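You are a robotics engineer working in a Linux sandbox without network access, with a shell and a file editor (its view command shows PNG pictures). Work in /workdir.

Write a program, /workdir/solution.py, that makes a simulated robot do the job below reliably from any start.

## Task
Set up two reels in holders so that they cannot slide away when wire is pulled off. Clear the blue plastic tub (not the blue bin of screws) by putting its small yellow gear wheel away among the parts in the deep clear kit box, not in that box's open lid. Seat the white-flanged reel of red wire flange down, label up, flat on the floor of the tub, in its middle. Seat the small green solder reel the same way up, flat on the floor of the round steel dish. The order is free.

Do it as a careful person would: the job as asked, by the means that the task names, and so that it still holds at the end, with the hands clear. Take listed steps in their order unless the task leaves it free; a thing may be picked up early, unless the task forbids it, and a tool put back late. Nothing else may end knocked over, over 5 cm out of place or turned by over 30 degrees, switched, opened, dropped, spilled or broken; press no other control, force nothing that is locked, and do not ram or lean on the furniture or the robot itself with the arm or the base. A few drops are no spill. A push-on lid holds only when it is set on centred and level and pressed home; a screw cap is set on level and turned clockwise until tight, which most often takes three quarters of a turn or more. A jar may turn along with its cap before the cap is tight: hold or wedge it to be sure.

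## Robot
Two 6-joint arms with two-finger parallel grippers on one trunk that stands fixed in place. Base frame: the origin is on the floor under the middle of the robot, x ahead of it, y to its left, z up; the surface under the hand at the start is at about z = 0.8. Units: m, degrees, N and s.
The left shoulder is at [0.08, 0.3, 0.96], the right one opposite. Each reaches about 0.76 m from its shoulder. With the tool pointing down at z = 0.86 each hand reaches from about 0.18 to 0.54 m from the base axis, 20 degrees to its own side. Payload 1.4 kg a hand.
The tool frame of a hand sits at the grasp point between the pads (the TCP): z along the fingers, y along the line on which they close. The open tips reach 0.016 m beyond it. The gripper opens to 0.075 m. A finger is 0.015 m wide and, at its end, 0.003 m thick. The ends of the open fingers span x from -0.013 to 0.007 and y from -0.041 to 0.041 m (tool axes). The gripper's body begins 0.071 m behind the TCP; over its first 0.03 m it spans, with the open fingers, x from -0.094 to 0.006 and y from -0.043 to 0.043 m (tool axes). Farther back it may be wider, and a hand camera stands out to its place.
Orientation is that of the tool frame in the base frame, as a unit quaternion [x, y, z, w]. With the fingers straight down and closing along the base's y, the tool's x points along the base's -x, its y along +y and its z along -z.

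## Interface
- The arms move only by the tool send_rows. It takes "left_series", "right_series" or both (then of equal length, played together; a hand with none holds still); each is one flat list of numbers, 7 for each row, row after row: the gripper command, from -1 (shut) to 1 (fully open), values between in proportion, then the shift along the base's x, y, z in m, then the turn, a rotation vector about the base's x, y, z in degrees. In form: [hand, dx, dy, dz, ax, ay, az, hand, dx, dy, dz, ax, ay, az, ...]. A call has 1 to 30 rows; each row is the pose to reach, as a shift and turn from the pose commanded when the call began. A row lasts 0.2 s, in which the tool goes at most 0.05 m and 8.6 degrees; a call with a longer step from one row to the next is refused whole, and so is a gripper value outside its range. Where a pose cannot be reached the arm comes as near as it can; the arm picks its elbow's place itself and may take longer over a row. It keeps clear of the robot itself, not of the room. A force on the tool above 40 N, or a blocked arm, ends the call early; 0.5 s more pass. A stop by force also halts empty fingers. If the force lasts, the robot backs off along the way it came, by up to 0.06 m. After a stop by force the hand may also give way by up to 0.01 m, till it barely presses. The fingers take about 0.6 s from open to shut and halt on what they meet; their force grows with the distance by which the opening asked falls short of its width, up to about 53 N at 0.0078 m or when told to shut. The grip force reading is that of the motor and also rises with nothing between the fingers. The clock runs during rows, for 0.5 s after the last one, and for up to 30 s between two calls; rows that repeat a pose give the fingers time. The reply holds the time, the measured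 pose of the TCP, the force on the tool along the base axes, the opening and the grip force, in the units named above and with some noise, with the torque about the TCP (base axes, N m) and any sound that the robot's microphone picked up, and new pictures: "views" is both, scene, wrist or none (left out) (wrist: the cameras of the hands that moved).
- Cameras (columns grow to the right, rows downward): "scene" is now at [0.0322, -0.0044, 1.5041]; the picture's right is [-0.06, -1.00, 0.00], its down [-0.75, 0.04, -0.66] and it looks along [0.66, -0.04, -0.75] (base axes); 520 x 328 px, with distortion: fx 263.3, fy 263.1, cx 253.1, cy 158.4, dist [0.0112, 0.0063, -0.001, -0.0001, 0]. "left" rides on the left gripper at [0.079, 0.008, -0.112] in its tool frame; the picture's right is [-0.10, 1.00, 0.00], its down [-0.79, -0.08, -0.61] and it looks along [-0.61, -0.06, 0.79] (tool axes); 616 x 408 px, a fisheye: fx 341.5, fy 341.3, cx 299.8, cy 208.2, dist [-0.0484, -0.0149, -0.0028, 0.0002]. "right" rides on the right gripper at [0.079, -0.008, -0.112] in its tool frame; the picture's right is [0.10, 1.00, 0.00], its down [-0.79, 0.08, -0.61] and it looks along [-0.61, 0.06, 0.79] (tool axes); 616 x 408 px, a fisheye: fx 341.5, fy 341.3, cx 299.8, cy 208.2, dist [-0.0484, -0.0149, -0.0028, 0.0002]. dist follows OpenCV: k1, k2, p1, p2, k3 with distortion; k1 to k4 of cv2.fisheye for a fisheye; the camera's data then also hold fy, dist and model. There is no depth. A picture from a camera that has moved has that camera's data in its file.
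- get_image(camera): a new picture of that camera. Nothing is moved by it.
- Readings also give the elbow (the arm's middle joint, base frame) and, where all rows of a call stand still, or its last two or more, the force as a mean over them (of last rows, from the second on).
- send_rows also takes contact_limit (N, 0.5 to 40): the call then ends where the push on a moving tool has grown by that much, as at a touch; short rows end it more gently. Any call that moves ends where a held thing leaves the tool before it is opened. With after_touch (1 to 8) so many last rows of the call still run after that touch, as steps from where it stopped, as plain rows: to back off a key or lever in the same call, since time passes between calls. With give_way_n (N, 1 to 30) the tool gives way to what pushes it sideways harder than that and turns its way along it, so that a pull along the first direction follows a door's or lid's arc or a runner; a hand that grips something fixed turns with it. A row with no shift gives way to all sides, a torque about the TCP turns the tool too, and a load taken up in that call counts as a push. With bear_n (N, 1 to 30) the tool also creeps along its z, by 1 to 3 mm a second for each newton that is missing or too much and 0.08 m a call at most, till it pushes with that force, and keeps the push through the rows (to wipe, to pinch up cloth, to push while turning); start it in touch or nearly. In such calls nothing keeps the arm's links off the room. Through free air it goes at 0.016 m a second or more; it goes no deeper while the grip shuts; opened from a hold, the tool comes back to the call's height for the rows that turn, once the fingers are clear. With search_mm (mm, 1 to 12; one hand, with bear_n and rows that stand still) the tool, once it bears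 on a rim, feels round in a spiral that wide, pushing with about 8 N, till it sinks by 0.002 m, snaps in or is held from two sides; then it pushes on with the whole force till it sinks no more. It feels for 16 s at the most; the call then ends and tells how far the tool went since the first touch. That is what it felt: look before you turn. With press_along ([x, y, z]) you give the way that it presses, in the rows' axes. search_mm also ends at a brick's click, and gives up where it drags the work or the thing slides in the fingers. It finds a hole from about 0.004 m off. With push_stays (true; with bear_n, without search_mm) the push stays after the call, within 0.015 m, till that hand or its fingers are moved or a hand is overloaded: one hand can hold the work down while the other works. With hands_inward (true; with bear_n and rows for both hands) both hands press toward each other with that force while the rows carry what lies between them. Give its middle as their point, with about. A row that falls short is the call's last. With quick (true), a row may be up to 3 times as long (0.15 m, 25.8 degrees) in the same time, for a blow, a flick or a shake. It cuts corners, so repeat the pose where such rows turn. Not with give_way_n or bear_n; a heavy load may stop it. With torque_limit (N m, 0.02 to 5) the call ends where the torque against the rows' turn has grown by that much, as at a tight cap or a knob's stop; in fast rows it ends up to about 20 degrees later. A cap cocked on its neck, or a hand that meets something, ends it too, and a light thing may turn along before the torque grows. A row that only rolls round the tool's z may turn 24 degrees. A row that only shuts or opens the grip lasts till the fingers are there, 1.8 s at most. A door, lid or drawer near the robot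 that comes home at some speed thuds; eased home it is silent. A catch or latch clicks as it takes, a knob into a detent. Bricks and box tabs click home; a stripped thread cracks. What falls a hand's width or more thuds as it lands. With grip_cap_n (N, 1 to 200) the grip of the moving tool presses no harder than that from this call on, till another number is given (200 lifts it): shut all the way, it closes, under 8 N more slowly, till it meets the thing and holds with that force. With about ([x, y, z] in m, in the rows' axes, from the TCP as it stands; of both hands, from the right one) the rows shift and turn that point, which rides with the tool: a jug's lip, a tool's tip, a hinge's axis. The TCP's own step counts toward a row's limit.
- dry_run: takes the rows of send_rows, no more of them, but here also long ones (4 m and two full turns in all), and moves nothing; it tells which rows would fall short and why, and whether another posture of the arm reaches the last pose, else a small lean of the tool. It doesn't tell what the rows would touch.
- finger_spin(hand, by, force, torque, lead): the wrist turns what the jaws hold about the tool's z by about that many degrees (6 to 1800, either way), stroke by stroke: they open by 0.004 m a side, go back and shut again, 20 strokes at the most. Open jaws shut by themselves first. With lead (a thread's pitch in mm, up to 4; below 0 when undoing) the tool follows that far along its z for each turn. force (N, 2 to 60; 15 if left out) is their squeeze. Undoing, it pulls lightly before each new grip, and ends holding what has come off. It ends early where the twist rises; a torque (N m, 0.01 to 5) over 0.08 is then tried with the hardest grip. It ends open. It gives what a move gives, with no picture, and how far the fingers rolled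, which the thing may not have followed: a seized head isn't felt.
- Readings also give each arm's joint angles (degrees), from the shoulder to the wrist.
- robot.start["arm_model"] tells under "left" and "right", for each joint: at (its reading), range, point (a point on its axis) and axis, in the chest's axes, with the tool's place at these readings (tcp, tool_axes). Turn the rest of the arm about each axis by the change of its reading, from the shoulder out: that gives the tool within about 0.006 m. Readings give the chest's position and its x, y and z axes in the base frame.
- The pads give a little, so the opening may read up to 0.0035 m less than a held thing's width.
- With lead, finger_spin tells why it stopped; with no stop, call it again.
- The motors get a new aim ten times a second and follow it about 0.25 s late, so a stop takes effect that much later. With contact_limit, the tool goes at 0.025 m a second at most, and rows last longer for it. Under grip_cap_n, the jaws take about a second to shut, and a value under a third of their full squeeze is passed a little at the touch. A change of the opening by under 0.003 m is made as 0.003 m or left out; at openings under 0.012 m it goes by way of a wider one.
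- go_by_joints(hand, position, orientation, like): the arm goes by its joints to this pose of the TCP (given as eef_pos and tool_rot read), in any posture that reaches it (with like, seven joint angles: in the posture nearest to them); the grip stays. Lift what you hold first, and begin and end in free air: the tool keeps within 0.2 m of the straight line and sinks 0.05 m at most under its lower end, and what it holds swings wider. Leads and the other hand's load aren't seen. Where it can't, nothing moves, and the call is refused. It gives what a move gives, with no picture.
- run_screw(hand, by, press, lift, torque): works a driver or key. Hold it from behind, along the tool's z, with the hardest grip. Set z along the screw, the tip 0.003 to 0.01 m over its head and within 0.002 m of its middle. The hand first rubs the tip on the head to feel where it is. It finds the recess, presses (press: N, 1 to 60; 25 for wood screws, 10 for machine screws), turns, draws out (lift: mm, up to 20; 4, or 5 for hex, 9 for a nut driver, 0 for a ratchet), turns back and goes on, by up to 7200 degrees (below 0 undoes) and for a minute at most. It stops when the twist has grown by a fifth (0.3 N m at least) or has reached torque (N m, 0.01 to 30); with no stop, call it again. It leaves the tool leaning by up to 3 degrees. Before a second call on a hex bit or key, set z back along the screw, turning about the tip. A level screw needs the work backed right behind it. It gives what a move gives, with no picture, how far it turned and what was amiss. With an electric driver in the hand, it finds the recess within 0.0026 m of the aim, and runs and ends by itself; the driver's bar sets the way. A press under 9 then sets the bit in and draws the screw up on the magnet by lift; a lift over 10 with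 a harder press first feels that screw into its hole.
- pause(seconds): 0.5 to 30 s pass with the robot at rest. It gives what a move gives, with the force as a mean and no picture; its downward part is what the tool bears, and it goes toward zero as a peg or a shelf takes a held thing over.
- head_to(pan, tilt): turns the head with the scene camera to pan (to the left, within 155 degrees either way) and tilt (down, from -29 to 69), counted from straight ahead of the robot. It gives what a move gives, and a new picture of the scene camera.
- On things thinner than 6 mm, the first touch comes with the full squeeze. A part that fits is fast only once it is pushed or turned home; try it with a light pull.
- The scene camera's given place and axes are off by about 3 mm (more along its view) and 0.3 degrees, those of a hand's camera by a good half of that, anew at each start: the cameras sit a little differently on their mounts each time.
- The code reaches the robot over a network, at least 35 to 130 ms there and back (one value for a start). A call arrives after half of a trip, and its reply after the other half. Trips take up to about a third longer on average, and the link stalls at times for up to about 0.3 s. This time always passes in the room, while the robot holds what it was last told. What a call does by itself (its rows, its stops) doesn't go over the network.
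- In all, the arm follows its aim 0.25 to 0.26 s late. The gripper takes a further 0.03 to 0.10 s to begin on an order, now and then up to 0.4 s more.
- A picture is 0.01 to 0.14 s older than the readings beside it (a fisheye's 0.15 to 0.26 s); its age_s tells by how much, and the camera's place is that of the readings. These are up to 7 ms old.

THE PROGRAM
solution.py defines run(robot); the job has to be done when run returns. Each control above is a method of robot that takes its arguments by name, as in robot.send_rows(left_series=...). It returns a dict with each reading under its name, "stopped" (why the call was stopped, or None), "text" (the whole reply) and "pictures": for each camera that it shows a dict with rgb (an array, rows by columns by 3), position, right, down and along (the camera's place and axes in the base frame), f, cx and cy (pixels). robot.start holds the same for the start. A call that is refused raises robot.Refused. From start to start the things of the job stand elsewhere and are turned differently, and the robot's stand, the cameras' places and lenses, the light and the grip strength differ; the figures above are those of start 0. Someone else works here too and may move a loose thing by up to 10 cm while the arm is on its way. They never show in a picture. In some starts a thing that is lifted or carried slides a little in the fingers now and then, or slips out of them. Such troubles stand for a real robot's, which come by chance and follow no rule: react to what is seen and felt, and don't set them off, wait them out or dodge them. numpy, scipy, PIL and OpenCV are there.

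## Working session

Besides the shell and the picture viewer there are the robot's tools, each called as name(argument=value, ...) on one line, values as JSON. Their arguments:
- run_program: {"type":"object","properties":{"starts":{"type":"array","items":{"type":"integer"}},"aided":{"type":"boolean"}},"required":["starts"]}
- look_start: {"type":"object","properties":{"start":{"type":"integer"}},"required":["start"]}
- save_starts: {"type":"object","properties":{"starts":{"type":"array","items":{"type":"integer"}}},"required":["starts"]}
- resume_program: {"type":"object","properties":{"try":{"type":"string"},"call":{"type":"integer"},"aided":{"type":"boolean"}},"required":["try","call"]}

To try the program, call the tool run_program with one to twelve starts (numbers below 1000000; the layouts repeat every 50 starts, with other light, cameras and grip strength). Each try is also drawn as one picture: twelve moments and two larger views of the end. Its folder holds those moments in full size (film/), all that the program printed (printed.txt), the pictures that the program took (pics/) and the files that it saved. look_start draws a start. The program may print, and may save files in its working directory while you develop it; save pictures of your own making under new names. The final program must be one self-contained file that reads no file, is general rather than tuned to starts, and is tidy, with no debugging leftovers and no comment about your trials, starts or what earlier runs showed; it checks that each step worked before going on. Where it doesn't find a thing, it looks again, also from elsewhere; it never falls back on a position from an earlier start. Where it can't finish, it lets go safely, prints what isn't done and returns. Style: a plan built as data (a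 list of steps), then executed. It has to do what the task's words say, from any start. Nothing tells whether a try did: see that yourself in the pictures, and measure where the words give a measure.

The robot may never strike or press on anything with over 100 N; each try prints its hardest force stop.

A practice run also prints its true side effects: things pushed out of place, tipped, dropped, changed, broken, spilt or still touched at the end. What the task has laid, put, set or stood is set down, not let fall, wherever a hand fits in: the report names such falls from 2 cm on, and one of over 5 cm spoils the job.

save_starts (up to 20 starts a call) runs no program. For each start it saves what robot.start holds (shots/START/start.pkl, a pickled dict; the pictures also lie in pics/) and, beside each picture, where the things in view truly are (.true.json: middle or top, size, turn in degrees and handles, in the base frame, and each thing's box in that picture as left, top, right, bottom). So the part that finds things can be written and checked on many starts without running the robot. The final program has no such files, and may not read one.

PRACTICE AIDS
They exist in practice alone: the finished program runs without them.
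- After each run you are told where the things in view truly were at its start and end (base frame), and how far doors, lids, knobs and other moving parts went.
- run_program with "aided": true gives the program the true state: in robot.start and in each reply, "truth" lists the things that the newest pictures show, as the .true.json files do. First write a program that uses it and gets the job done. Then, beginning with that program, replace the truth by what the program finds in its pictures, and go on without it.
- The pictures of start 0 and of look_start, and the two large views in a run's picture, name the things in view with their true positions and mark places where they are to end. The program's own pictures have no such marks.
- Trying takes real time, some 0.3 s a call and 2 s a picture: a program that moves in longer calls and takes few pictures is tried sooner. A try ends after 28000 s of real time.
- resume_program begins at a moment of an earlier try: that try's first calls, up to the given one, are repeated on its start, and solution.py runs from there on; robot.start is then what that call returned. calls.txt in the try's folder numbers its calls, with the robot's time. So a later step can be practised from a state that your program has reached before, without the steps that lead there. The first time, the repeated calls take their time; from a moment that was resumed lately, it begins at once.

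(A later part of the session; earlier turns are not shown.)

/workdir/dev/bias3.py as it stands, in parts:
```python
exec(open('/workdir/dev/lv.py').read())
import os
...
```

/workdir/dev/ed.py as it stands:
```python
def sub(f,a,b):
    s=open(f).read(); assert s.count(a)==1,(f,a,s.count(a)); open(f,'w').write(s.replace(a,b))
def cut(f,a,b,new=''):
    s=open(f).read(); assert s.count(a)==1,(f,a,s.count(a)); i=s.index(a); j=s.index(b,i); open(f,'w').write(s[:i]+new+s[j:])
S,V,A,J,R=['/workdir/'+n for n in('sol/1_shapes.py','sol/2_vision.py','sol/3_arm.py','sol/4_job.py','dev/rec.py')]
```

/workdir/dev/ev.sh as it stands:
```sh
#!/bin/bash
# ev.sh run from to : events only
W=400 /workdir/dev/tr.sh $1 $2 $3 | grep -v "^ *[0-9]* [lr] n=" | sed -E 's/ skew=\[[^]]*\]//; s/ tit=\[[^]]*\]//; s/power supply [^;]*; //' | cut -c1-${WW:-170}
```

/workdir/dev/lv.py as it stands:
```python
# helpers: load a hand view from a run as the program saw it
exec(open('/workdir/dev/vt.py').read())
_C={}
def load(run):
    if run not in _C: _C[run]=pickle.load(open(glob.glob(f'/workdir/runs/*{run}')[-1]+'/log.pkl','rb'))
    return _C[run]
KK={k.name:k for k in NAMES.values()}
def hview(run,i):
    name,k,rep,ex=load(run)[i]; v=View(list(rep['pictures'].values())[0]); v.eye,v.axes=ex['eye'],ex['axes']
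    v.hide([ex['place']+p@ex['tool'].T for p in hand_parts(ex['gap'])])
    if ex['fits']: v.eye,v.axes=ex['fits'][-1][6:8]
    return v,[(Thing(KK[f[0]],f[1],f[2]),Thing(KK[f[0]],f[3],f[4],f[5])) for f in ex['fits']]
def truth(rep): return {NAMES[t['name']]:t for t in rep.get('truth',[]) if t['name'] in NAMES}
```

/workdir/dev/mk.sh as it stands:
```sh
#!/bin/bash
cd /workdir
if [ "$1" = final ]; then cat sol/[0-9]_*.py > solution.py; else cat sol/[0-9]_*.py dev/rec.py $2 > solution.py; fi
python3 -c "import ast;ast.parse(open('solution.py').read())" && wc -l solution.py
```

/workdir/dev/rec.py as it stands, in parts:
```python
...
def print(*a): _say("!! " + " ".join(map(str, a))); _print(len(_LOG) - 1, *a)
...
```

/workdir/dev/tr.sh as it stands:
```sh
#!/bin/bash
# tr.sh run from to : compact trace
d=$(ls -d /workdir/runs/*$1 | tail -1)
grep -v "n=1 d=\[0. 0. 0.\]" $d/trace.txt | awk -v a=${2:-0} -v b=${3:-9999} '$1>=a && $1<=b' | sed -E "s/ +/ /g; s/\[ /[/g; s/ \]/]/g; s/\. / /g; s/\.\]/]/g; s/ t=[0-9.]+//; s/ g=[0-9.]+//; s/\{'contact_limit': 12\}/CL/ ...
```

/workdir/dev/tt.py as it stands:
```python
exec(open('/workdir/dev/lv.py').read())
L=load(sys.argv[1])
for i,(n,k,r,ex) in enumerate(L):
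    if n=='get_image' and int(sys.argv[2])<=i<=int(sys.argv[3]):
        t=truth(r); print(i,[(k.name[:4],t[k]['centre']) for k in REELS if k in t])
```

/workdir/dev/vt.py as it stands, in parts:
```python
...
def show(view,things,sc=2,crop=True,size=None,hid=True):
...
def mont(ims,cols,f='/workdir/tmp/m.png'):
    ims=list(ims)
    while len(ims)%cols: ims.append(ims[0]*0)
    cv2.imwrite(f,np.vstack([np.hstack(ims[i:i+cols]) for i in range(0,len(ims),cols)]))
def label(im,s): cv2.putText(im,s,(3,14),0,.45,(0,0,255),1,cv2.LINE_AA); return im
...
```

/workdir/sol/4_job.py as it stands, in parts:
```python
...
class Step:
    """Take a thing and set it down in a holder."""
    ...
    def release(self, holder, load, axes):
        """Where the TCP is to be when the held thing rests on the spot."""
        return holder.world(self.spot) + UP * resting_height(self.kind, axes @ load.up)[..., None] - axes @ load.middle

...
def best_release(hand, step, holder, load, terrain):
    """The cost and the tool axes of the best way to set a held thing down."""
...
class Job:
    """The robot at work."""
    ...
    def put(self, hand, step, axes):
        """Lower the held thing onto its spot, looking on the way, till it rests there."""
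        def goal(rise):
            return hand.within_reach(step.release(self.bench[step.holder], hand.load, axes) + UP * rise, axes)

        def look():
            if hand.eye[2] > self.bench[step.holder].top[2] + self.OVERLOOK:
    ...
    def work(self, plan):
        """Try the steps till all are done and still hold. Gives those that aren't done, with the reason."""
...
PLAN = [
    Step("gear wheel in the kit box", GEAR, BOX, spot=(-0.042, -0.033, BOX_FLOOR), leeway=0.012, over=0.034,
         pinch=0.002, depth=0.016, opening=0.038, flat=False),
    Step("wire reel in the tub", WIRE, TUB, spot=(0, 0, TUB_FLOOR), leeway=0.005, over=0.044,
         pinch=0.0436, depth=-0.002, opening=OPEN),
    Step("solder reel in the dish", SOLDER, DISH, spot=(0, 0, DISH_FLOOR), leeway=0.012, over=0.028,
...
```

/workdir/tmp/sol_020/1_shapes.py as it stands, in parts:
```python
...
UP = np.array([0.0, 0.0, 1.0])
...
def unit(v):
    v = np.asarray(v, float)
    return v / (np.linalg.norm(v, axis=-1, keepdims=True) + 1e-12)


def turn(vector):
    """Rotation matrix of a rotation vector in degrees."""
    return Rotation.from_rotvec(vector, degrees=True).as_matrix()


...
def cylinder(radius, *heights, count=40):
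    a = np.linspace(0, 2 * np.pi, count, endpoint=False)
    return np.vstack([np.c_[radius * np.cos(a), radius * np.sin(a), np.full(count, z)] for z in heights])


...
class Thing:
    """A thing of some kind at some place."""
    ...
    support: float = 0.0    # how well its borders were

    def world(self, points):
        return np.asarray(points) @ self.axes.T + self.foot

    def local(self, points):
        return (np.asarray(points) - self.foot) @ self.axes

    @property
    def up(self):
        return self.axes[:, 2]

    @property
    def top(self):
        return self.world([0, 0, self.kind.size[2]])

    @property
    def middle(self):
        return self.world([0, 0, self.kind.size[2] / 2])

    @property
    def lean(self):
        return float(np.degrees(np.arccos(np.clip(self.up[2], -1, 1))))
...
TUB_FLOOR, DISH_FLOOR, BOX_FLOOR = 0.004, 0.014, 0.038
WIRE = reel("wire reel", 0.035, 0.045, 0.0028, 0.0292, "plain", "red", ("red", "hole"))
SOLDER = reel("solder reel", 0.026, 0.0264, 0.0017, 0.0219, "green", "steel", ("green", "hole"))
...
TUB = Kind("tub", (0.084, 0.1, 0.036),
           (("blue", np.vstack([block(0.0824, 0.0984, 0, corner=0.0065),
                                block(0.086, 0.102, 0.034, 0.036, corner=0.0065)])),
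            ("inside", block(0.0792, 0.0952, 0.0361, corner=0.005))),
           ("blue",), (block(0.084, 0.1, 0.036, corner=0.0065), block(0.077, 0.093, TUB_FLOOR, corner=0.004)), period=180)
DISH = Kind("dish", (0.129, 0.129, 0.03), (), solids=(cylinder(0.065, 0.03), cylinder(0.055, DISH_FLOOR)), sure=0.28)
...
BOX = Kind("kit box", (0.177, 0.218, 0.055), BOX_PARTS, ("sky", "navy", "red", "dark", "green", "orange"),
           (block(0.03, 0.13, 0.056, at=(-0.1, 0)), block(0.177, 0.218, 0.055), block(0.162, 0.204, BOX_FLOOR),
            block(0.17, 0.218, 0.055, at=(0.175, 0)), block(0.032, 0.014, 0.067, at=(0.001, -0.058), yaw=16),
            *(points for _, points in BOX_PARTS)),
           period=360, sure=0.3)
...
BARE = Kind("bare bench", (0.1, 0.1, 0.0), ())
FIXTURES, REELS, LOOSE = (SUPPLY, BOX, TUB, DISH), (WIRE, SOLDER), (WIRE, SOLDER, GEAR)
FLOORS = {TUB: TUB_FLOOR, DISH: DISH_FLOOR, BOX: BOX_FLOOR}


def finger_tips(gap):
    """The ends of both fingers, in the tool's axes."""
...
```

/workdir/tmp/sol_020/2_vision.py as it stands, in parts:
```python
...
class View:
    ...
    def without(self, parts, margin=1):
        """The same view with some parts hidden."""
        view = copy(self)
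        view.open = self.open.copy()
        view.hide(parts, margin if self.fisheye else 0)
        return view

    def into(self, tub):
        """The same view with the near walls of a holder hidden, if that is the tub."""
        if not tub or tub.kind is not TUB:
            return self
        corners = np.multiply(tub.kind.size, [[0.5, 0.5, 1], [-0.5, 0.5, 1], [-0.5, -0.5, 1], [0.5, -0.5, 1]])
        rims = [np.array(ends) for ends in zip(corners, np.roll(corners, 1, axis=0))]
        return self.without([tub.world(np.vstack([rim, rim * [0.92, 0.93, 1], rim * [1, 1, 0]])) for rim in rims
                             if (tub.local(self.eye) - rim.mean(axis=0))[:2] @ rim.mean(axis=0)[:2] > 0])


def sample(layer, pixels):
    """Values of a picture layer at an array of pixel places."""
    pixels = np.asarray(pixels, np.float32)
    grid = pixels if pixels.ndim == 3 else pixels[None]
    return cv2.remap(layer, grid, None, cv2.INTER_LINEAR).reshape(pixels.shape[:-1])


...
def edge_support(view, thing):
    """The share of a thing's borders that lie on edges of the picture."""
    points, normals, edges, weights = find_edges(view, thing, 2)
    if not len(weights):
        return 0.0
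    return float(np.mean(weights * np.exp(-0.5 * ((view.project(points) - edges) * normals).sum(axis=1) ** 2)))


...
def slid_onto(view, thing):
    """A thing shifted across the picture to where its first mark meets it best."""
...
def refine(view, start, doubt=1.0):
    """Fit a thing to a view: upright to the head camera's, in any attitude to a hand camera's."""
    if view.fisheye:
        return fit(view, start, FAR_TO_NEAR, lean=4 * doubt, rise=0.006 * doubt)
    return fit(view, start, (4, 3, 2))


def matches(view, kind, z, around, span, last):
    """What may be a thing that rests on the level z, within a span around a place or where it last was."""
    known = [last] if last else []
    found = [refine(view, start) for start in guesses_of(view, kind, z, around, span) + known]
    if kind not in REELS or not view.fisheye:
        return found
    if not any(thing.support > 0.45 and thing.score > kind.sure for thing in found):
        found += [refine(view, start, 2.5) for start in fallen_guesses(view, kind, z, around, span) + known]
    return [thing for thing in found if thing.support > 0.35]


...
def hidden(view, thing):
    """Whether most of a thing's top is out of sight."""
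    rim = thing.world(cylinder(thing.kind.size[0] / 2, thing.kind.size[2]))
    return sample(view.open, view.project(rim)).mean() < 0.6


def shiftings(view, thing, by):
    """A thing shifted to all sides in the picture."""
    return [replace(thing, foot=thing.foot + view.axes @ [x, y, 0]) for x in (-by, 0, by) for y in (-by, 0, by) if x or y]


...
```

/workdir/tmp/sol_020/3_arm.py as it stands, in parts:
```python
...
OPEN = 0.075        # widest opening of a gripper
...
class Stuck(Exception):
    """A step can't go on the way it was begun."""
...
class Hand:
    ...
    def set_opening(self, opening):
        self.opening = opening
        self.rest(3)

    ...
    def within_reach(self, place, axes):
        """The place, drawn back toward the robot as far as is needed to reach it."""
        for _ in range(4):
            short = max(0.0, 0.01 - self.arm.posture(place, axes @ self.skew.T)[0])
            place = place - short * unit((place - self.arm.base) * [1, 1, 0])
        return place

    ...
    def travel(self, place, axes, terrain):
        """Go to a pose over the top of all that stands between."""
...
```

```bash
cd /workdir; cat > dev/t_32.py <<'E'
exec(open('/workdir/dev/lv.py').read())
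v,F=hview('021_start32',77)
for a,b in F: print(b.kind,a.foot*1000,b.foot*1000,round(b.score,2),round(edge_support(v,b),2),round(b.lean))
mont([show(v,[max([b for a,b in F if b.kind is WIRE],key=lambda t:t.score)],1)],1)
E
python3 dev/t_32.py | head -12
```

```text
wire reel [ 561.7 -211.2  800. ] [ 561.7 -211.2  800. ] 0.0 0.0 0
wire reel [ 561.7 -211.2  800. ] [ 561.7 -211.2  800. ] 0.0 0.0 0
```

View /workdir/tmp/m.png

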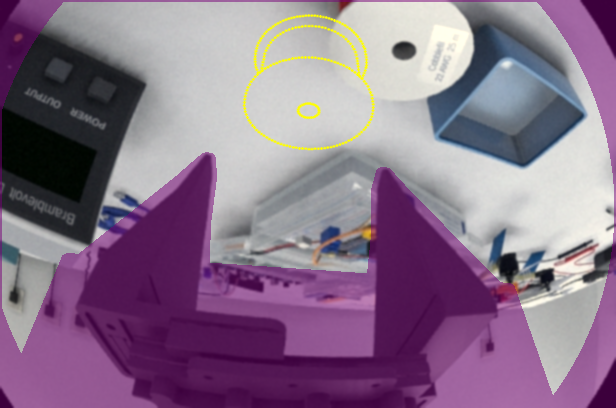

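```bash
cd /workdir; cat > /tmp/e4.py <<'E'
exec(open('/workdir/dev/ed.py').read())
sub(J,'''        def goal(rise):
            return hand.within_reach(step.release(self.bench[step.holder], hand.load, axes) + UP * rise, axes)
''','''        def goal(rise):
            place = step.release(self.bench[step.holder], hand.load, axes) + UP * rise
            return hand.within_reach(place - hand.drift * (rise < 0.02), axes)
''')
sub(A,'''    @property
    def held(self):''','''    @property
    def drift(self):
        """How far the soft joints let the tool stray outward while it touches down."""
        return 0.002 * unit((self.place - self.arm.base) * [1, 1, 0])

    @property
    def held(self):''')
E
python3 /tmp/e4.py; cat > dev/x2.py <<'E'

# ---- experiment: drop the thing near its holder, then let the program recover
import random as _rnd
_KIND, _RANGE, _CYCLES = XKIND, XRANGE, XCYCLES
_state = {"drop": False}
_carry0, _holds0 = Job.carry, Step.holds
def _carry(job, hand, step):
    if _state["drop"] and step.kind is _KIND and step.holder is not BARE:
        _state["drop"] = False
        holder, terrain = job.bench[step.holder], job.bench.terrain()
        axes = best_release(hand, step, holder, hand.load, terrain)[1]
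        goal = step.release(holder, hand.load, axes) + UP * (step.over + 0.005)
        _state.setdefault("way", unit((hand.place - goal) * [1, 1, 0]))
        way = turn(UP * _rnd.uniform(-30, 30)) @ _state["way"]; d = _rnd.uniform(*_RANGE)
        hand.travel(goal + way * d, axes, terrain)
        print(f"DROP {d*1000:.0f} mm off, foot {hand.held.foot*1000}")
        hand.set_opening(OPEN); hand.set_opening(0)
        hand.load = None; raise Stuck("dropped")
    return _carry0(job, hand, step)
Job.carry = _carry
Step.holds = lambda s, *a, **k: not (_state["drop"] and s.kind is _KIND) and _holds0(s, *a, **k)
def _run(robot):
    job = Job(robot)
    if _KIND is WIRE: job.work(PLAN[:1])
    for c in range(_CYCLES):
        _state["drop"] = True
        undone = job.work([s for s in PLAN if s.kind is _KIND])
        print("CYCLE", c, list(undone.values()) or "ok")
        if undone: return
E
cat > dev/mkx.sh <<'E'
#!/bin/bash
# mkx.sh KIND lo hi cycles : drop experiment
sed "s/XKIND/$1/; s/XRANGE/($2, $3)/; s/XCYCLES/$4/" /workdir/dev/x2.py > /workdir/tmp/x.py; /workdir/dev/mk.sh dev tmp/x.py
E
chmod +x dev/mkx.sh; dev/mkx.sh SOLDER 0.035 0.075 4
```

```text
1627 solution.py
```

run_program(starts=[18,19,24], aided=true)

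```text
start 18: the program ran to its end; ended at 232 s after 157 calls; force stops 0; side effects: solder reel tipped; solder reel was let fall 4 cm into its place; picture: runs/022_start18/film.png
truly, at the start (base frame, m): gear wheel middle [0.48, -0.08, 0.809], turned -180.0 degrees; deep kit box middle [0.714, -0.085, 0.827], turned 157.0 degrees; wire reel middle [0.334, -0.164, 0.822], turned 80.0 degrees; plastic cell tub middle [0.48, -0.08, 0.818], turned -180.0 degrees; solder reel middle [0.351, 0.073, 0.813], turned -4.0 degrees; dish top [0.433, 0.222, 0.814], turned -15.0 degrees; steel parts dish middle [0.433, 0.222, 0.815], turned -15.0 degrees; marker pen middle [0.33, -0.41, 0.809], turned -100.0 degrees; voltage knob middle [0.483, -0.427, 0.884], turned to 0.0 degrees (shut 0.0, open 270.0); supply power button middle [0.54, -0.346, 0.829], slid to -0.0 (shut 0.0, open 0.003); cross screwdriver middle [0.558, 0.385, 0.815], turned -87.0 degrees; bench power supply middle [0.561, -0.42, 0.864], turned -120.0 degrees; hex key middle [0.607, 0.455, 0.802], turned -100.0 degrees; masking tape middle [0.4, -0.57, 0.812], turned -180.0 degrees; deep kit box catch middle [0.601, -0.084, 0.854], turned to 90.0 degrees (shut 0.0, open 90.0); servo plug middle [0.616, -0.088, 0.857], turned 167.0 degrees
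truly, at the end (base frame, m): gear wheel middle [0.48, -0.08, 0.809], turned -180.0 degrees; deep kit box middle [0.714, -0.085, 0.827], turned 157.0 degrees; wire reel middle [0.334, -0.164, 0.822], turned 80.0 degrees; plastic cell tub middle [0.48, -0.08, 0.818], turned -180.0 degrees; solder reel middle [0.435, 0.121, 0.826], turned 4.0 degrees; dish top [0.433, 0.222, 0.814], turned -14.0 degrees; marker pen middle [0.33, -0.41, 0.809], turned -100.0 degrees; voltage knob middle [0.483, -0.427, 0.884], turned to 0.0 degrees (shut 0.0, open 270.0); masking tape middle [0.4, -0.57, 0.812], turned -180.0 degrees; output button middle [0.521, -0.379, 0.829], slid to -0.0 (shut 0.0, open 0.003); steel parts dish middle [0.433, 0.222, 0.815], turned -14.0 degrees; bench power supply middle [0.561, -0.42, 0.864], turned -120.0 degrees; supply power button middle [0.54, -0.346, 0.829], slid to -0.0 (shut 0.0, open 0.003); cross screwdriver middle [0.558, 0.385, 0.815], turned -87.0 degrees; hex key middle [0.607, 0.455, 0.802], turned -100.0 degrees; wire offcut middle [0.382, -0.715, 0.802], turned -80.0 degrees
truly, parts that move: voltage knob turns from 0 (shut) to 270 (open) degrees: 0 at the start, 0 to 0 on the way, 0 at the end; supply power button slides from 0 (shut) to 3 (open) mm: -0 at the start, -0 to -0 on the way, -0 at the end; deep kit box catch turns from 0 (shut) to 90 (open) degrees: 90 at the start, 90 to 90 on the way, 90 at the end; servo horn turns from -90 (shut) to 90 (open) degrees: -0 at the start, -0 to -0 on the way, -0 at the end; deep kit box catch turns from 0 (shut) to 90 (open) degrees: 90 at the start, 90 to 90 on the way, 90 at the end; deep kit box catch turns from 0 (shut) to 90 (open) degrees: 90 at the start, 90 to 90 on the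 way, 90 at the end; output button slides from 0 (shut) to 3 (open) mm: -0 at the start, -0 to -0 on the way, -0 at the end; drone motor turns from 0 (shut) to 360 (open) degrees: -0 at the start, -0 to -0 on the way, -0 at the end
37 DROP 61 mm off, foot [439.1 159.3 855. ]
39 solder reel in the dish, try 1: the solder reel slipped out of the fingers
62 solder reel in the dish, try 2: the solder reel doesn't show in the right hand's camera
86 solder reel in the dish, try 3: the solder reel doesn't show in the right hand's camera
110 solder reel in the dish, try 4: the solder reel doesn't show in the right hand's camera
146 solder reel in the dish, try 5: the dish doesn't show in the right hand's camera
157 CYCLE 0 ["the dish doesn't show in the right hand's camera"]

start 19: the program ran to its end; ended at 249 s after 234 calls; force stops 0; side effects: solder reel tipped; picture: runs/022_start19/film.png
truly, at the start (base frame, m): gear wheel middle [0.53, -0.08, 0.809], turned -180.0 degrees; deep kit box middle [0.764, -0.085, 0.827], turned 157.0 degrees; wire reel middle [0.355, -0.234, 0.822], turned 94.0 degrees; plastic cell tub middle [0.53, -0.08, 0.818], turned -180.0 degrees; solder reel middle [0.409, 0.228, 0.813], turned -174.0 degrees; dish top [0.53, 0.171, 0.814], turned -76.0 degrees; marker pen middle [0.38, -0.41, 0.809], turned -100.0 degrees; voltage knob middle [0.533, -0.427, 0.884], turned to 0.0 degrees (shut 0.0, open 270.0); steel parts dish middle [0.53, 0.171, 0.815], turned -76.0 degrees; output button middle [0.571, -0.379, 0.829], slid to -0.0 (shut 0.0, open 0.003); supply power button middle [0.59, -0.346, 0.829], slid to -0.0 (shut 0.0, open 0.003); cross screwdriver middle [0.608, 0.385, 0.815], turned -87.0 degrees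; bench power supply middle [0.611, -0.42, 0.864], turned -120.0 degrees; masking tape middle [0.45, -0.57, 0.812], turned -180.0 degrees; hex key middle [0.657, 0.455, 0.802], turned -100.0 degrees; deep kit box catch middle [0.651, -0.084, 0.854], turned to 90.0 degrees (shut 0.0, open 90.0)
truly, at the end (base frame, m): gear wheel middle [0.53, -0.08, 0.809], turned -180.0 degrees; deep kit box middle [0.764, -0.085, 0.827], turned 157.0 degrees; wire reel middle [0.355, -0.234, 0.822], turned 94.0 degrees; plastic cell tub middle [0.53, -0.08, 0.818], turned -180.0 degrees; solder reel middle [0.506, 0.192, 0.84], turned -107.0 degrees; dish top [0.53, 0.172, 0.814], turned -75.0 degrees; marker pen middle [0.38, -0.41, 0.809], turned -100.0 degrees; voltage knob middle [0.533, -0.427, 0.884], turned to 0.0 degrees (shut 0.0, open 270.0); masking tape middle [0.45, -0.57, 0.812], turned -180.0 degrees; output button middle [0.571, -0.379, 0.829], slid to -0.0 (shut 0.0, open 0.003); bench power supply middle [0.611, -0.42, 0.864], turned -120.0 degrees; wire offcut middle [0.432, -0.715, 0.802], turned -80.0 degrees; cross screwdriver middle [0.608, 0.385, 0.815], turned -87.0 degrees; steel parts dish middle [0.53, 0.172, 0.815], turned -75.0 degrees; hex key middle [0.657, 0.455, 0.802], turned -100.0 degrees
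truly, parts that move: voltage knob turns from 0 (shut) to 270 (open) degrees: 0 at the start, 0 to 0 on the way, 0 at the end; output button slides from 0 (shut) to 3 (open) mm: -0 at the start, -0 to -0 on the way, -0 at the end; supply power button slides from 0 (shut) to 3 (open) mm: -0 at the start, -0 to -0 on the way, -0 at the end; deep kit box catch turns from 0 (shut) to 90 (open) degrees: 90 at the start, 90 to 90 on the way, 90 at the end; drone motor turns from 0 (shut) to 360 (open) degrees: -0 at the start, -0 to -0 on the way, -0 at the end
34 DROP 53 mm off, foot [484.9 191.8 853.4]
36 solder reel in the dish, try 1: the solder reel slipped out of the fingers
86 solder reel in the dish, try 2: the dish doesn't show in the left hand's camera
130 solder reel in the dish, try 3: the dish doesn't show in the left hand's camera
175 solder reel in the dish, try 4: the dish doesn't show in the left hand's camera
219 solder reel in the dish, try 5: the dish doesn't show in the left hand's camera
234 CYCLE 0 ["the dish doesn't show in the left hand's camera"]

start 24: the program ran to its end; ended at 232 s after 185 calls; force stops 0; side effects: none; picture: runs/022_start24/film.png
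truly, at the start (base frame, m): gear wheel middle [0.48, -0.08, 0.809], turned -180.0 degrees; deep kit box middle [0.714, -0.085, 0.827], turned 157.0 degrees; wire reel middle [0.424, -0.251, 0.822], turned -124.0 degrees; plastic cell tub middle [0.48, -0.08, 0.818], turned -180.0 degrees; solder reel middle [0.367, 0.308, 0.813], turned 64.0 degrees; dish top [0.379, 0.159, 0.814], turned -150.0 degrees; marker pen middle [0.33, -0.41, 0.809], turned -100.0 degrees; voltage knob middle [0.483, -0.427, 0.884], turned to 0.0 degrees (shut 0.0, open 270.0); supply power button middle [0.54, -0.346, 0.829], slid to -0.0 (shut 0.0, open 0.003); steel parts dish middle [0.379, 0.159, 0.815], turned -150.0 degrees; cross screwdriver middle [0.558, 0.385, 0.815], turned -87.0 degrees; bench power supply middle [0.561, -0.42, 0.864], turned -120.0 degrees; hex key middle [0.607, 0.455, 0.802], turned -100.0 degrees; masking tape middle [0.4, -0.57, 0.812], turned -180.0 degrees; deep kit box catch middle [0.601, -0.084, 0.854], turned to 90.0 degrees (shut 0.0, open 90.0); servo plug middle [0.616, -0.088, 0.857], turned 167.0 degrees
truly, at the end (base frame, m): gear wheel middle [0.48, -0.08, 0.809], turned -180.0 degrees; deep kit box middle [0.714, -0.085, 0.827], turned 157.0 degrees; wire reel middle [0.424, -0.251, 0.822], turned -124.0 degrees; plastic cell tub middle [0.48, -0.08, 0.818], turned -180.0 degrees; solder reel middle [0.365, 0.197, 0.837], turned 37.0 degrees; dish top [0.379, 0.159, 0.814], turned -150.0 degrees; marker pen middle [0.33, -0.41, 0.809], turned -100.0 degrees; voltage knob middle [0.483, -0.427, 0.884], turned to 0.0 degrees (shut 0.0, open 270.0); masking tape middle [0.4, -0.57, 0.812], turned -180.0 degrees; output button middle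 [0.521, -0.379, 0.829], slid to -0.0 (shut 0.0, open 0.003); bench power supply middle [0.561, -0.42, 0.864], turned -120.0 degrees; supply power button middle [0.54, -0.346, 0.829], slid to -0.0 (shut 0.0, open 0.003); steel parts dish middle [0.379, 0.159, 0.815], turned -150.0 degrees; cross screwdriver middle [0.558, 0.385, 0.815], turned -87.0 degrees; hex key middle [0.607, 0.455, 0.802], turned -100.0 degrees; wire offcut middle [0.382, -0.715, 0.802], turned -80.0 degrees
truly, parts that move: voltage knob turns from 0 (shut) to 270 (open) degrees: 0 at the start, 0 to 0 on the way, 0 at the end; supply power button slides from 0 (shut) to 3 (open) mm: -0 at the start, -0 to -0 on the way, -0 at the end; deep kit box catch turns from 0 (shut) to 90 (open) degrees: 90 at the start, 90 to 90 on the way, 90 at the end; servo horn turns from -90 (shut) to 90 (open) degrees: -0 at the start, -0 to -0 on the way, -0 at the end; output button slides from 0 (shut) to 3 (open) mm: -0 at the start, -0 to -0 on the way, -0 at the end; drone motor turns from 0 (shut) to 360 (open) degrees: -0 at the start, -0 to -0 on the way, -0 at the end; deep kit box catch turns from 0 (shut) to 90 (open) degrees: 90 at the start, 90 to 90 on the way, 90 at the end; deep kit box catch turns from 0 (shut) to 90 (open) degrees: 90 at the start, 90 to 90 on the way, 90 at the end
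34 DROP 37 mm off, foot [368.6 198.1 852.3]
36 solder reel in the dish, try 1: the solder reel slipped out of the fingers
71 solder reel in the dish, try 2: the dish doesn't show in the right hand's camera
109 solder reel in the dish, try 3: the dish doesn't show in the right hand's camera
142 solder reel in the dish, try 4: the dish doesn't show in the right hand's camera
174 solder reel in the dish, try 5: the dish doesn't show in the right hand's camera
185 CYCLE 0 ["the dish doesn't show in the right hand's camera"]
```

```bash
cd /workdir; for r in "24 37 71" "19 37 86" "18 40 62"; do set -- $r; echo "--- $1"; WW=150 dev/ev.sh 022_start$1 $2 $3 | grep -v "== peek" | sed -E 's/SURVEY.*(dish [^;]*;).*(solder[^;]*)?/SURVEY \1 \2/'; done
```

```text
--- 24
 45 SURVEY dish [381 161 800] 0.62; 
 45 == search
 48 see dish s=0.42/0.00 at=[380 160 797.2] moved=[-1 -1 -2.8]
 48 == set_right
 48 == inspect
 51 see dish s=0.36/0.00 at=[379 159 797.2] moved=[-1 -1 0]
 51 see solder reel s=0.85/0.76 at=[363.2 203.5 824.6] moved=[0.7 2.4 1.1] lean=24.1
 53 INSPECT mid=[364.9 198.4 836.7] up=[12.5 -38.8 91.3]
 53 == approach
 53 best_grasp left cost=3.1 head=71 tilt=14 roll=111
 53 best_grasp right cost=3.0 head=81 tilt=50 roll=22
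 58 see dish s=0.29/0.00 at=[374 182 814] moved=[-5 23 16.8]
 58 see solder reel s=0.77/0.68 at=[357.3 218.5 842.8] moved=[-0.9 -8 1.4] lean=29.4
 58 best_grasp right cost=4.3 head=80 tilt=60 roll=21
 58 == straddle
 65 see dish s=0.29/0.00 at=[379 185 814] moved=[5 3 0]
 65 see solder reel s=0.53/0.62 at=[356.8 212.2 843.2] moved=[-5.6 -9.4 0.4] lean=29.7
 71 !! solder reel in the dish, try 2: the dish doesn't show in the right hand's camera
--- 19
 46 SURVEY dish [533 171 800] 0.39; 
 46 == search
 49 see dish s=0.55/0.00 at=[526 168 797.2] moved=[-7 -3 -2.8]
 49 == set_right
 49 == inspect
 53 see dish s=0.54/0.00 at=[527 171 797.2] moved=[1 3 0]
 53 see solder reel s=0.90/0.69 at=[518.6 186.9 836.8] moved=[1.1 -1 -0.3] lean=88.9
 55 INSPECT mid=[506.3 191.7 837.1] up=[93 -36.8 -2]
 55 best_grasp left cost=554.5 head=125 tilt=38 roll=-40
 55 best_grasp right cost=206.8 head=99 tilt=78 roll=-82
 55 best_grasp left cost=533.0 head=125 tilt=38 roll=-40
 55 best_grasp right cost=473.2 head=119 tilt=88 roll=-86
 55 best_grasp left cost=8.3 head=-11 tilt=50 roll=16
 55 best_grasp right cost=44.6 head=-8 tilt=68 roll=35
 55 == approach
 55 best_grasp left cost=8.3 head=-11 tilt=50 roll=16
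 55 best_grasp right cost=44.6 head=-8 tilt=68 roll=35
 61 see dish s=0.31/0.00 at=[532 174 791.6] moved=[5 3 -5.6]
 61 see solder reel s=0.94/0.71 at=[523 189.5 832.3] moved=[-0.6 -0.4 1.1] lean=88.7
 61 best_grasp left cost=6.6 head=-11 tilt=50 roll=16
 61 == straddle
 70 see dish s=0.31/0.00 at=[529 173 791.6] moved=[-3 -1 0]
 73 see dish s=0.30/0.00 at=[528 176 794.4] moved=[-1 3 2.8]
 76 see dish s=0.30/0.00 at=[527 177 794.4] moved=[-1 1 0]
 79 see dish s=0.31/0.00 at=[530 174 791.6] moved=[3 -3 -2.8]
 86 !! solder reel in the dish, try 2: the dish doesn't show in the left hand's camera
--- 18
 51 SURVEY dish [439 223 800] 0.52; 
 51 == search
 54 == search
 58 == set_right
 58 == inspect
 62 !! solder reel in the dish, try 2: the solder reel doesn't show in the right hand's camera
```

```bash
cd /workdir; cat > dev/vv.py <<'E'
# vv.py cols scale run:idx ... : hand views with the best reel fit
exec(open('/workdir/dev/lv.py').read())
ims=[]
for a in sys.argv[3:]:
    run,i=a.split(':'); i=int(i); v,F=hview(run,i); R=[b for a_,b in F if b.kind in LOOSE]
    R=[max(R,key=lambda t:t.score*(edge_support(v,t)+.05))] if R else []
    ims.append(label(show(v,R,float(sys.argv[2]),hid=False),a+''.join(f' {t.score:.2f}/{edge_support(v,t):.2f}' for t in R)))
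mont(ims,int(sys.argv[1]))
E
python3 dev/vv.py 3 1 022_start24:{53,58,71} 022_start19:{55,70,86} 022_start18:{54,58,62}; python3 dev/tt.py 022_start18 50 62;  W=120 dev/tr.sh 022_start19 62 86 | grep -v see | sed -E 's/ w=\[[^]]*\]//' | cut -c1-110
```

```text
54 [('wire', [0.334, -0.164, 0.822]), ('sold', [0.435, 0.121, 0.826])]
58 [('wire', [0.334, -0.164, 0.822]), ('sold', [0.435, 0.121, 0.826])]
62 [('wire', [0.334, -0.164, 0.822]), ('sold', [0.435, 0.121, 0.826])]
 62 l n=2 d=[7.3 -2.7 0] err=[-2.4 1.1 -5.2] at=[494.9 194.5 903.3] F=[-3.4 1.6 -0.5] gap=63.6 
 63 l n=1 d=[0.3 -0.2 -6] err=[1 -0.3 1.9] at=[496.2 194 899.2] F=[-0.8 0.7 0.6] gap=63.6 
 64 l n=1 d=[-0.3 0.1 -6] err=[1.7 -0.6 2.9] at=[497.6 193.5 896.1] F=[1.4 0.3 2.4] gap=63.6 
 65 l n=1 d=[-1 0.3 -6.1] err=[-0.3 -0.1 -1.5] at=[496.3 193.7 888.5] F=[-4.2 1.9 1.1] gap=63.6 
 66 l n=1 d=[0.2 -0 -10] err=[0.3 -0.1 1.5] at=[496.8 193.6 880] F=[0.4 0.1 1.8] gap=63.6 
 67 l n=1 d=[0.2 -0.1 -10] err=[0.4 0.6 -0.5] at=[497.4 194.1 869.5] F=[2.8 -0.9 2.1] gap=63.6 
 68 l n=1 d=[0.2 -0.5 -10] err=[0.1 0 -0.7] at=[497.7 193.6 858.8] F=[-0.9 -0.4 2.1] gap=63.6 
 71 l n=2 d=[-3.4 -1.2 0.6] err=[1.1 0.4 -2.3] at=[495.4 192.8 857.1] F=[3.5 0.3 -0.7] gap=63.6 
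 74 l n=2 d=[-2 2.7 5.3] err=[0.1 -0.5 -4.3] at=[493.4 194.9 857.9] F=[2.8 -1.3 -3.8] gap=63.6 
 77 l n=2 d=[0 1.9 3.9] err=[-0.7 -0.7 -0.2] at=[491.6 195.7 862] F=[3.8 -1.2 -1.8] gap=63.6 
 80 l n=1 d=[1.1 0.6 -5.9] err=[0.2 -0.7 6.2] at=[492.9 195.6 862.2] F=[-0.3 -1.4 3.1] gap=63.6 
 81 l n=1 d=[0.3 0.7 -6] err=[-0.6 0.1 -0.7] at=[492.6 196.4 855.5] F=[-3.4 -1.1 0.7] gap=63.6 
 82 l n=1 d=[2 1.1 -9.7] err=[-0.1 0.3 0.3] at=[494.5 197.8 846.1] F=[-2.4 -0.2 2.6] gap=63.6 
 83 l n=1 d=[1.9 0.9 -9.8] err=[0.5 -0.6 1.8] at=[496.9 198.1 838.1] F=[-0.1 -0.2 2.7] gap=63.6 
 84 l n=1 d=[1 1 -7.9] err=[0.6 0.2 0.3] at=[498.5 199.3 830.5] F=[-2.1 -0.6 2] gap=63.6 
 86 !! solder reel in the dish, try 2: the dish doesn't show in the left hand's camera
```

View /workdir/tmp/m.png

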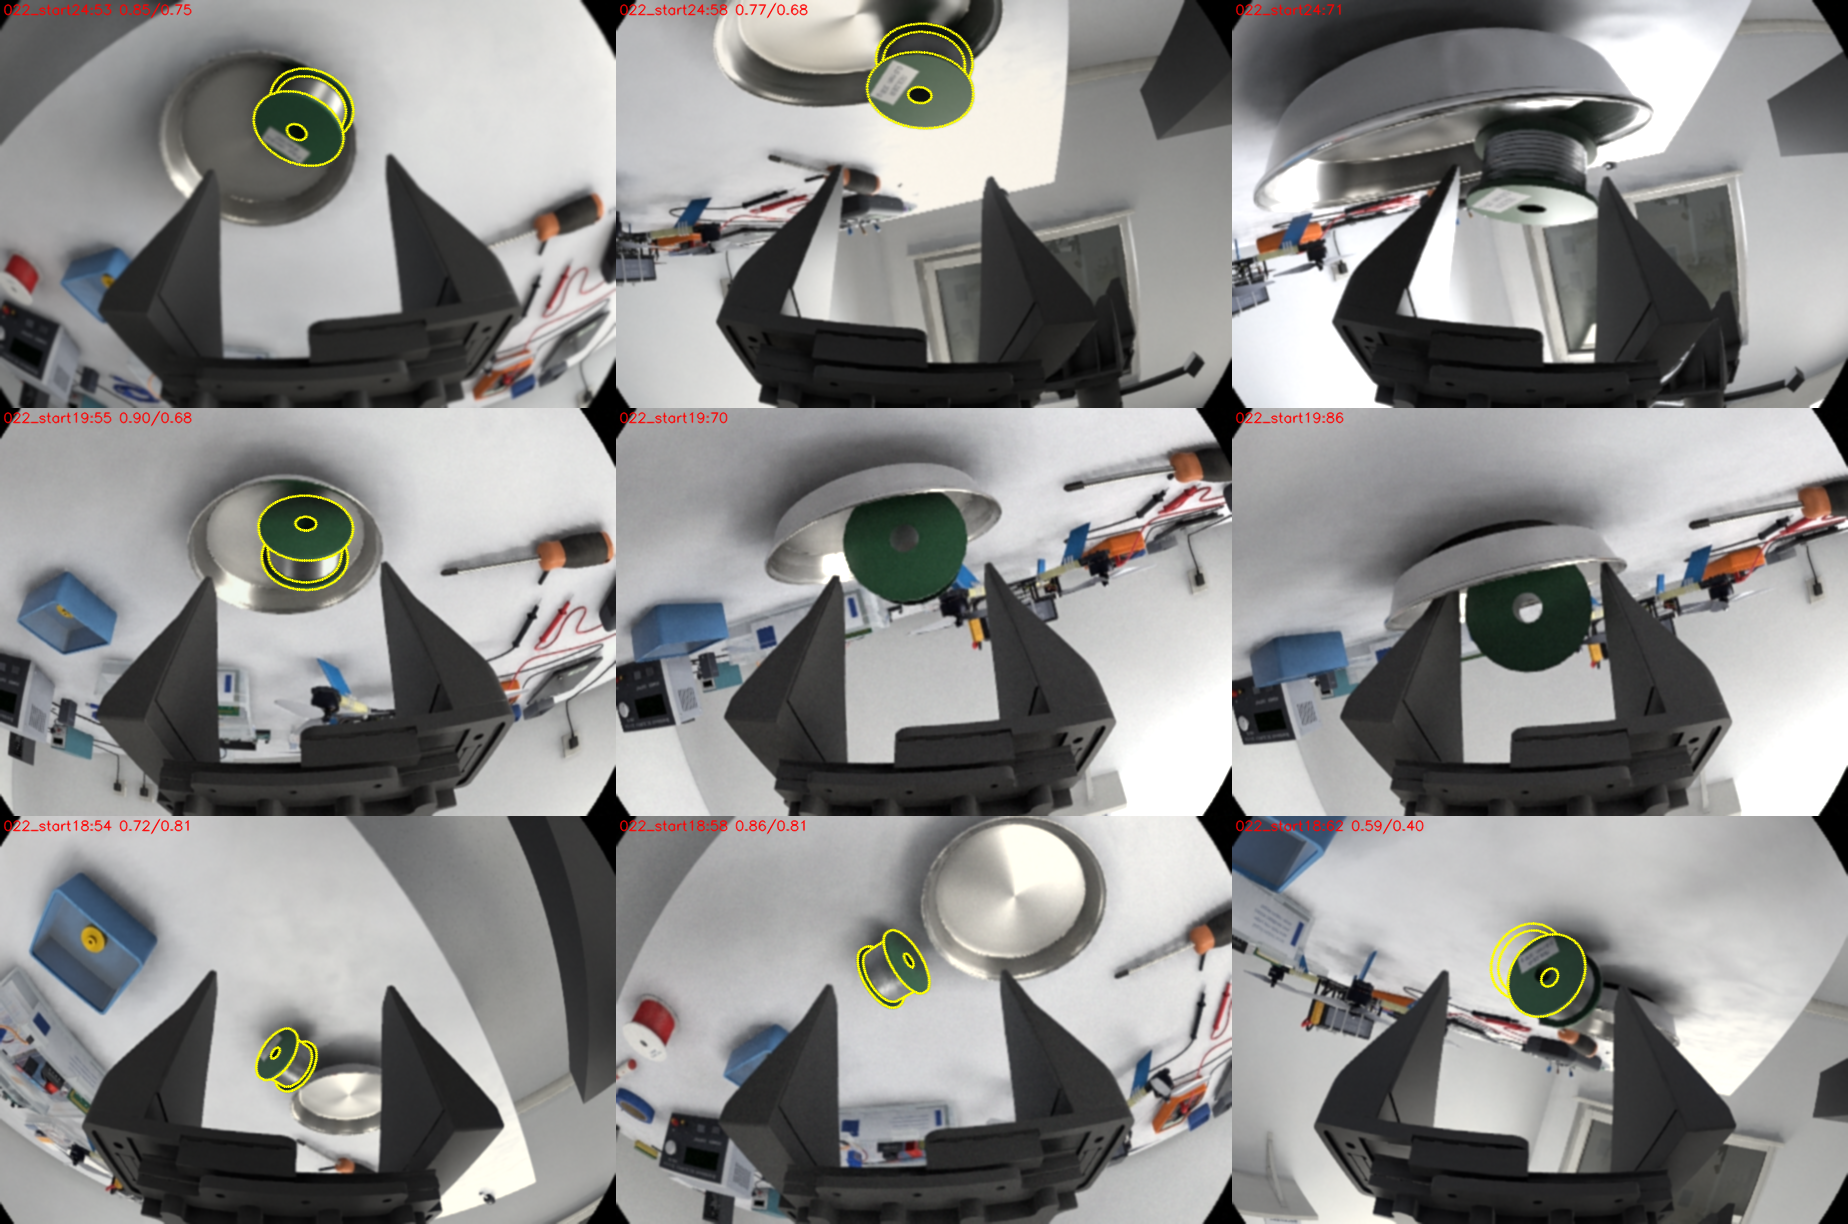

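```bash
cd /workdir; cat > /tmp/e5.py <<'E'
exec(open('/workdir/dev/ed.py').read())
cut(V,'    def into(self, tub):','def sample(','''    def into(self, holder):
        """The same view with the near walls of a holder hidden."""
        if not holder or holder.kind not in RIMS:
            return self
        corners, eye = RIMS[holder.kind], holder.local(self.eye)
        walls = [np.array(ends) for ends in zip(corners, np.roll(corners, 1, axis=0))]
        return self.without([holder.world(np.vstack([wall, wall * [0.93, 0.93, 1], wall * [1, 1, 0]])) for wall in walls
                             if (eye - wall.mean(axis=0))[:2] @ wall.mean(axis=0)[:2] > 0])


''')
sub(S,'''FLOORS = {TUB: TUB_FLOOR, DISH: DISH_FLOOR, BOX: BOX_FLOOR}
''','''FLOORS = {TUB: TUB_FLOOR, DISH: DISH_FLOOR, BOX: BOX_FLOOR}
RIMS = {TUB: np.multiply(TUB.size, [[0.5, 0.5, 1], [-0.5, 0.5, 1], [-0.5, -0.5, 1], [0.5, -0.5, 1]]),
        DISH: cylinder(0.065, 0.03, count=16)}
''')
sub(V,'''def matches(view,''','''def tracked(view, reel):
    """A reel fitted anew near its last place and in about its last attitude."""
    return max((refine(view, start) for start in [reel, slid_onto(view, reel), *shiftings(view, reel, 0.012)]),
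               key=lambda thing: thing.support)


def matches(view,''')
E
python3 /tmp/e5.py; cat > dev/t_track.py <<'E'
exec(open('/workdir/dev/lv.py').read())
ims=[]
for run,i0,i,dish in (('022_start24',65,71,(.379,.185,.814)),('022_start19',61,70,(.529,.173,.7916)),('022_start19',61,86,(.53,.174,.7916)),('022_start18',58,62,None),('022_start18',82,86,None),('022_start24',58,65,(.379,.185,.814))):
    v0,F=hview(run,i0); last=max([b for a,b in F if b.kind is SOLDER],key=lambda t:t.score*(edge_support(v0,t)+.05))
    v,F=hview(run,i); v=v.into(dish and Thing(DISH,np.array(dish))); t0=time.time(); t=tracked(v,last)
    print(run,i,(t.middle-last.middle)*1000,f'{t.score:.2f}/{t.support:.2f} turned {np.degrees(np.arccos(t.up@last.up)):.0f} off-axis {np.degrees(np.arccos(abs(t.up@unit(v.eye-t.middle)))):.0f} {time.time()-t0:.1f}s')
    ims.append(show(v,[t],1.5,size=(420,300)))
mont(ims,3)
E
python3 dev/t_track.py
```

```text
022_start24 71 [-0.5 -0.1  0.6] 0.38/0.40 turned 1 off-axis 66 0.4s
022_start19 70 [ 0.1 -1.1  0.2] 0.96/0.61 turned 0 off-axis 15 0.4s
022_start19 86 [ 0.4 -0.7  0. ] 0.92/0.55 turned 0 off-axis 5 0.3s
022_start18 62 [ 47.1 124.6   2.4] 0.38/0.15 turned 1 off-axis 33 0.5s
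022_start18 86 [ 1.3  9.4 19.8] 0.34/0.22 turned 2 off-axis 40 0.4s
022_start24 65 [-0.6 -6.4  0.4] 0.53/0.63 turned 0 off-axis 55 0.4s
```

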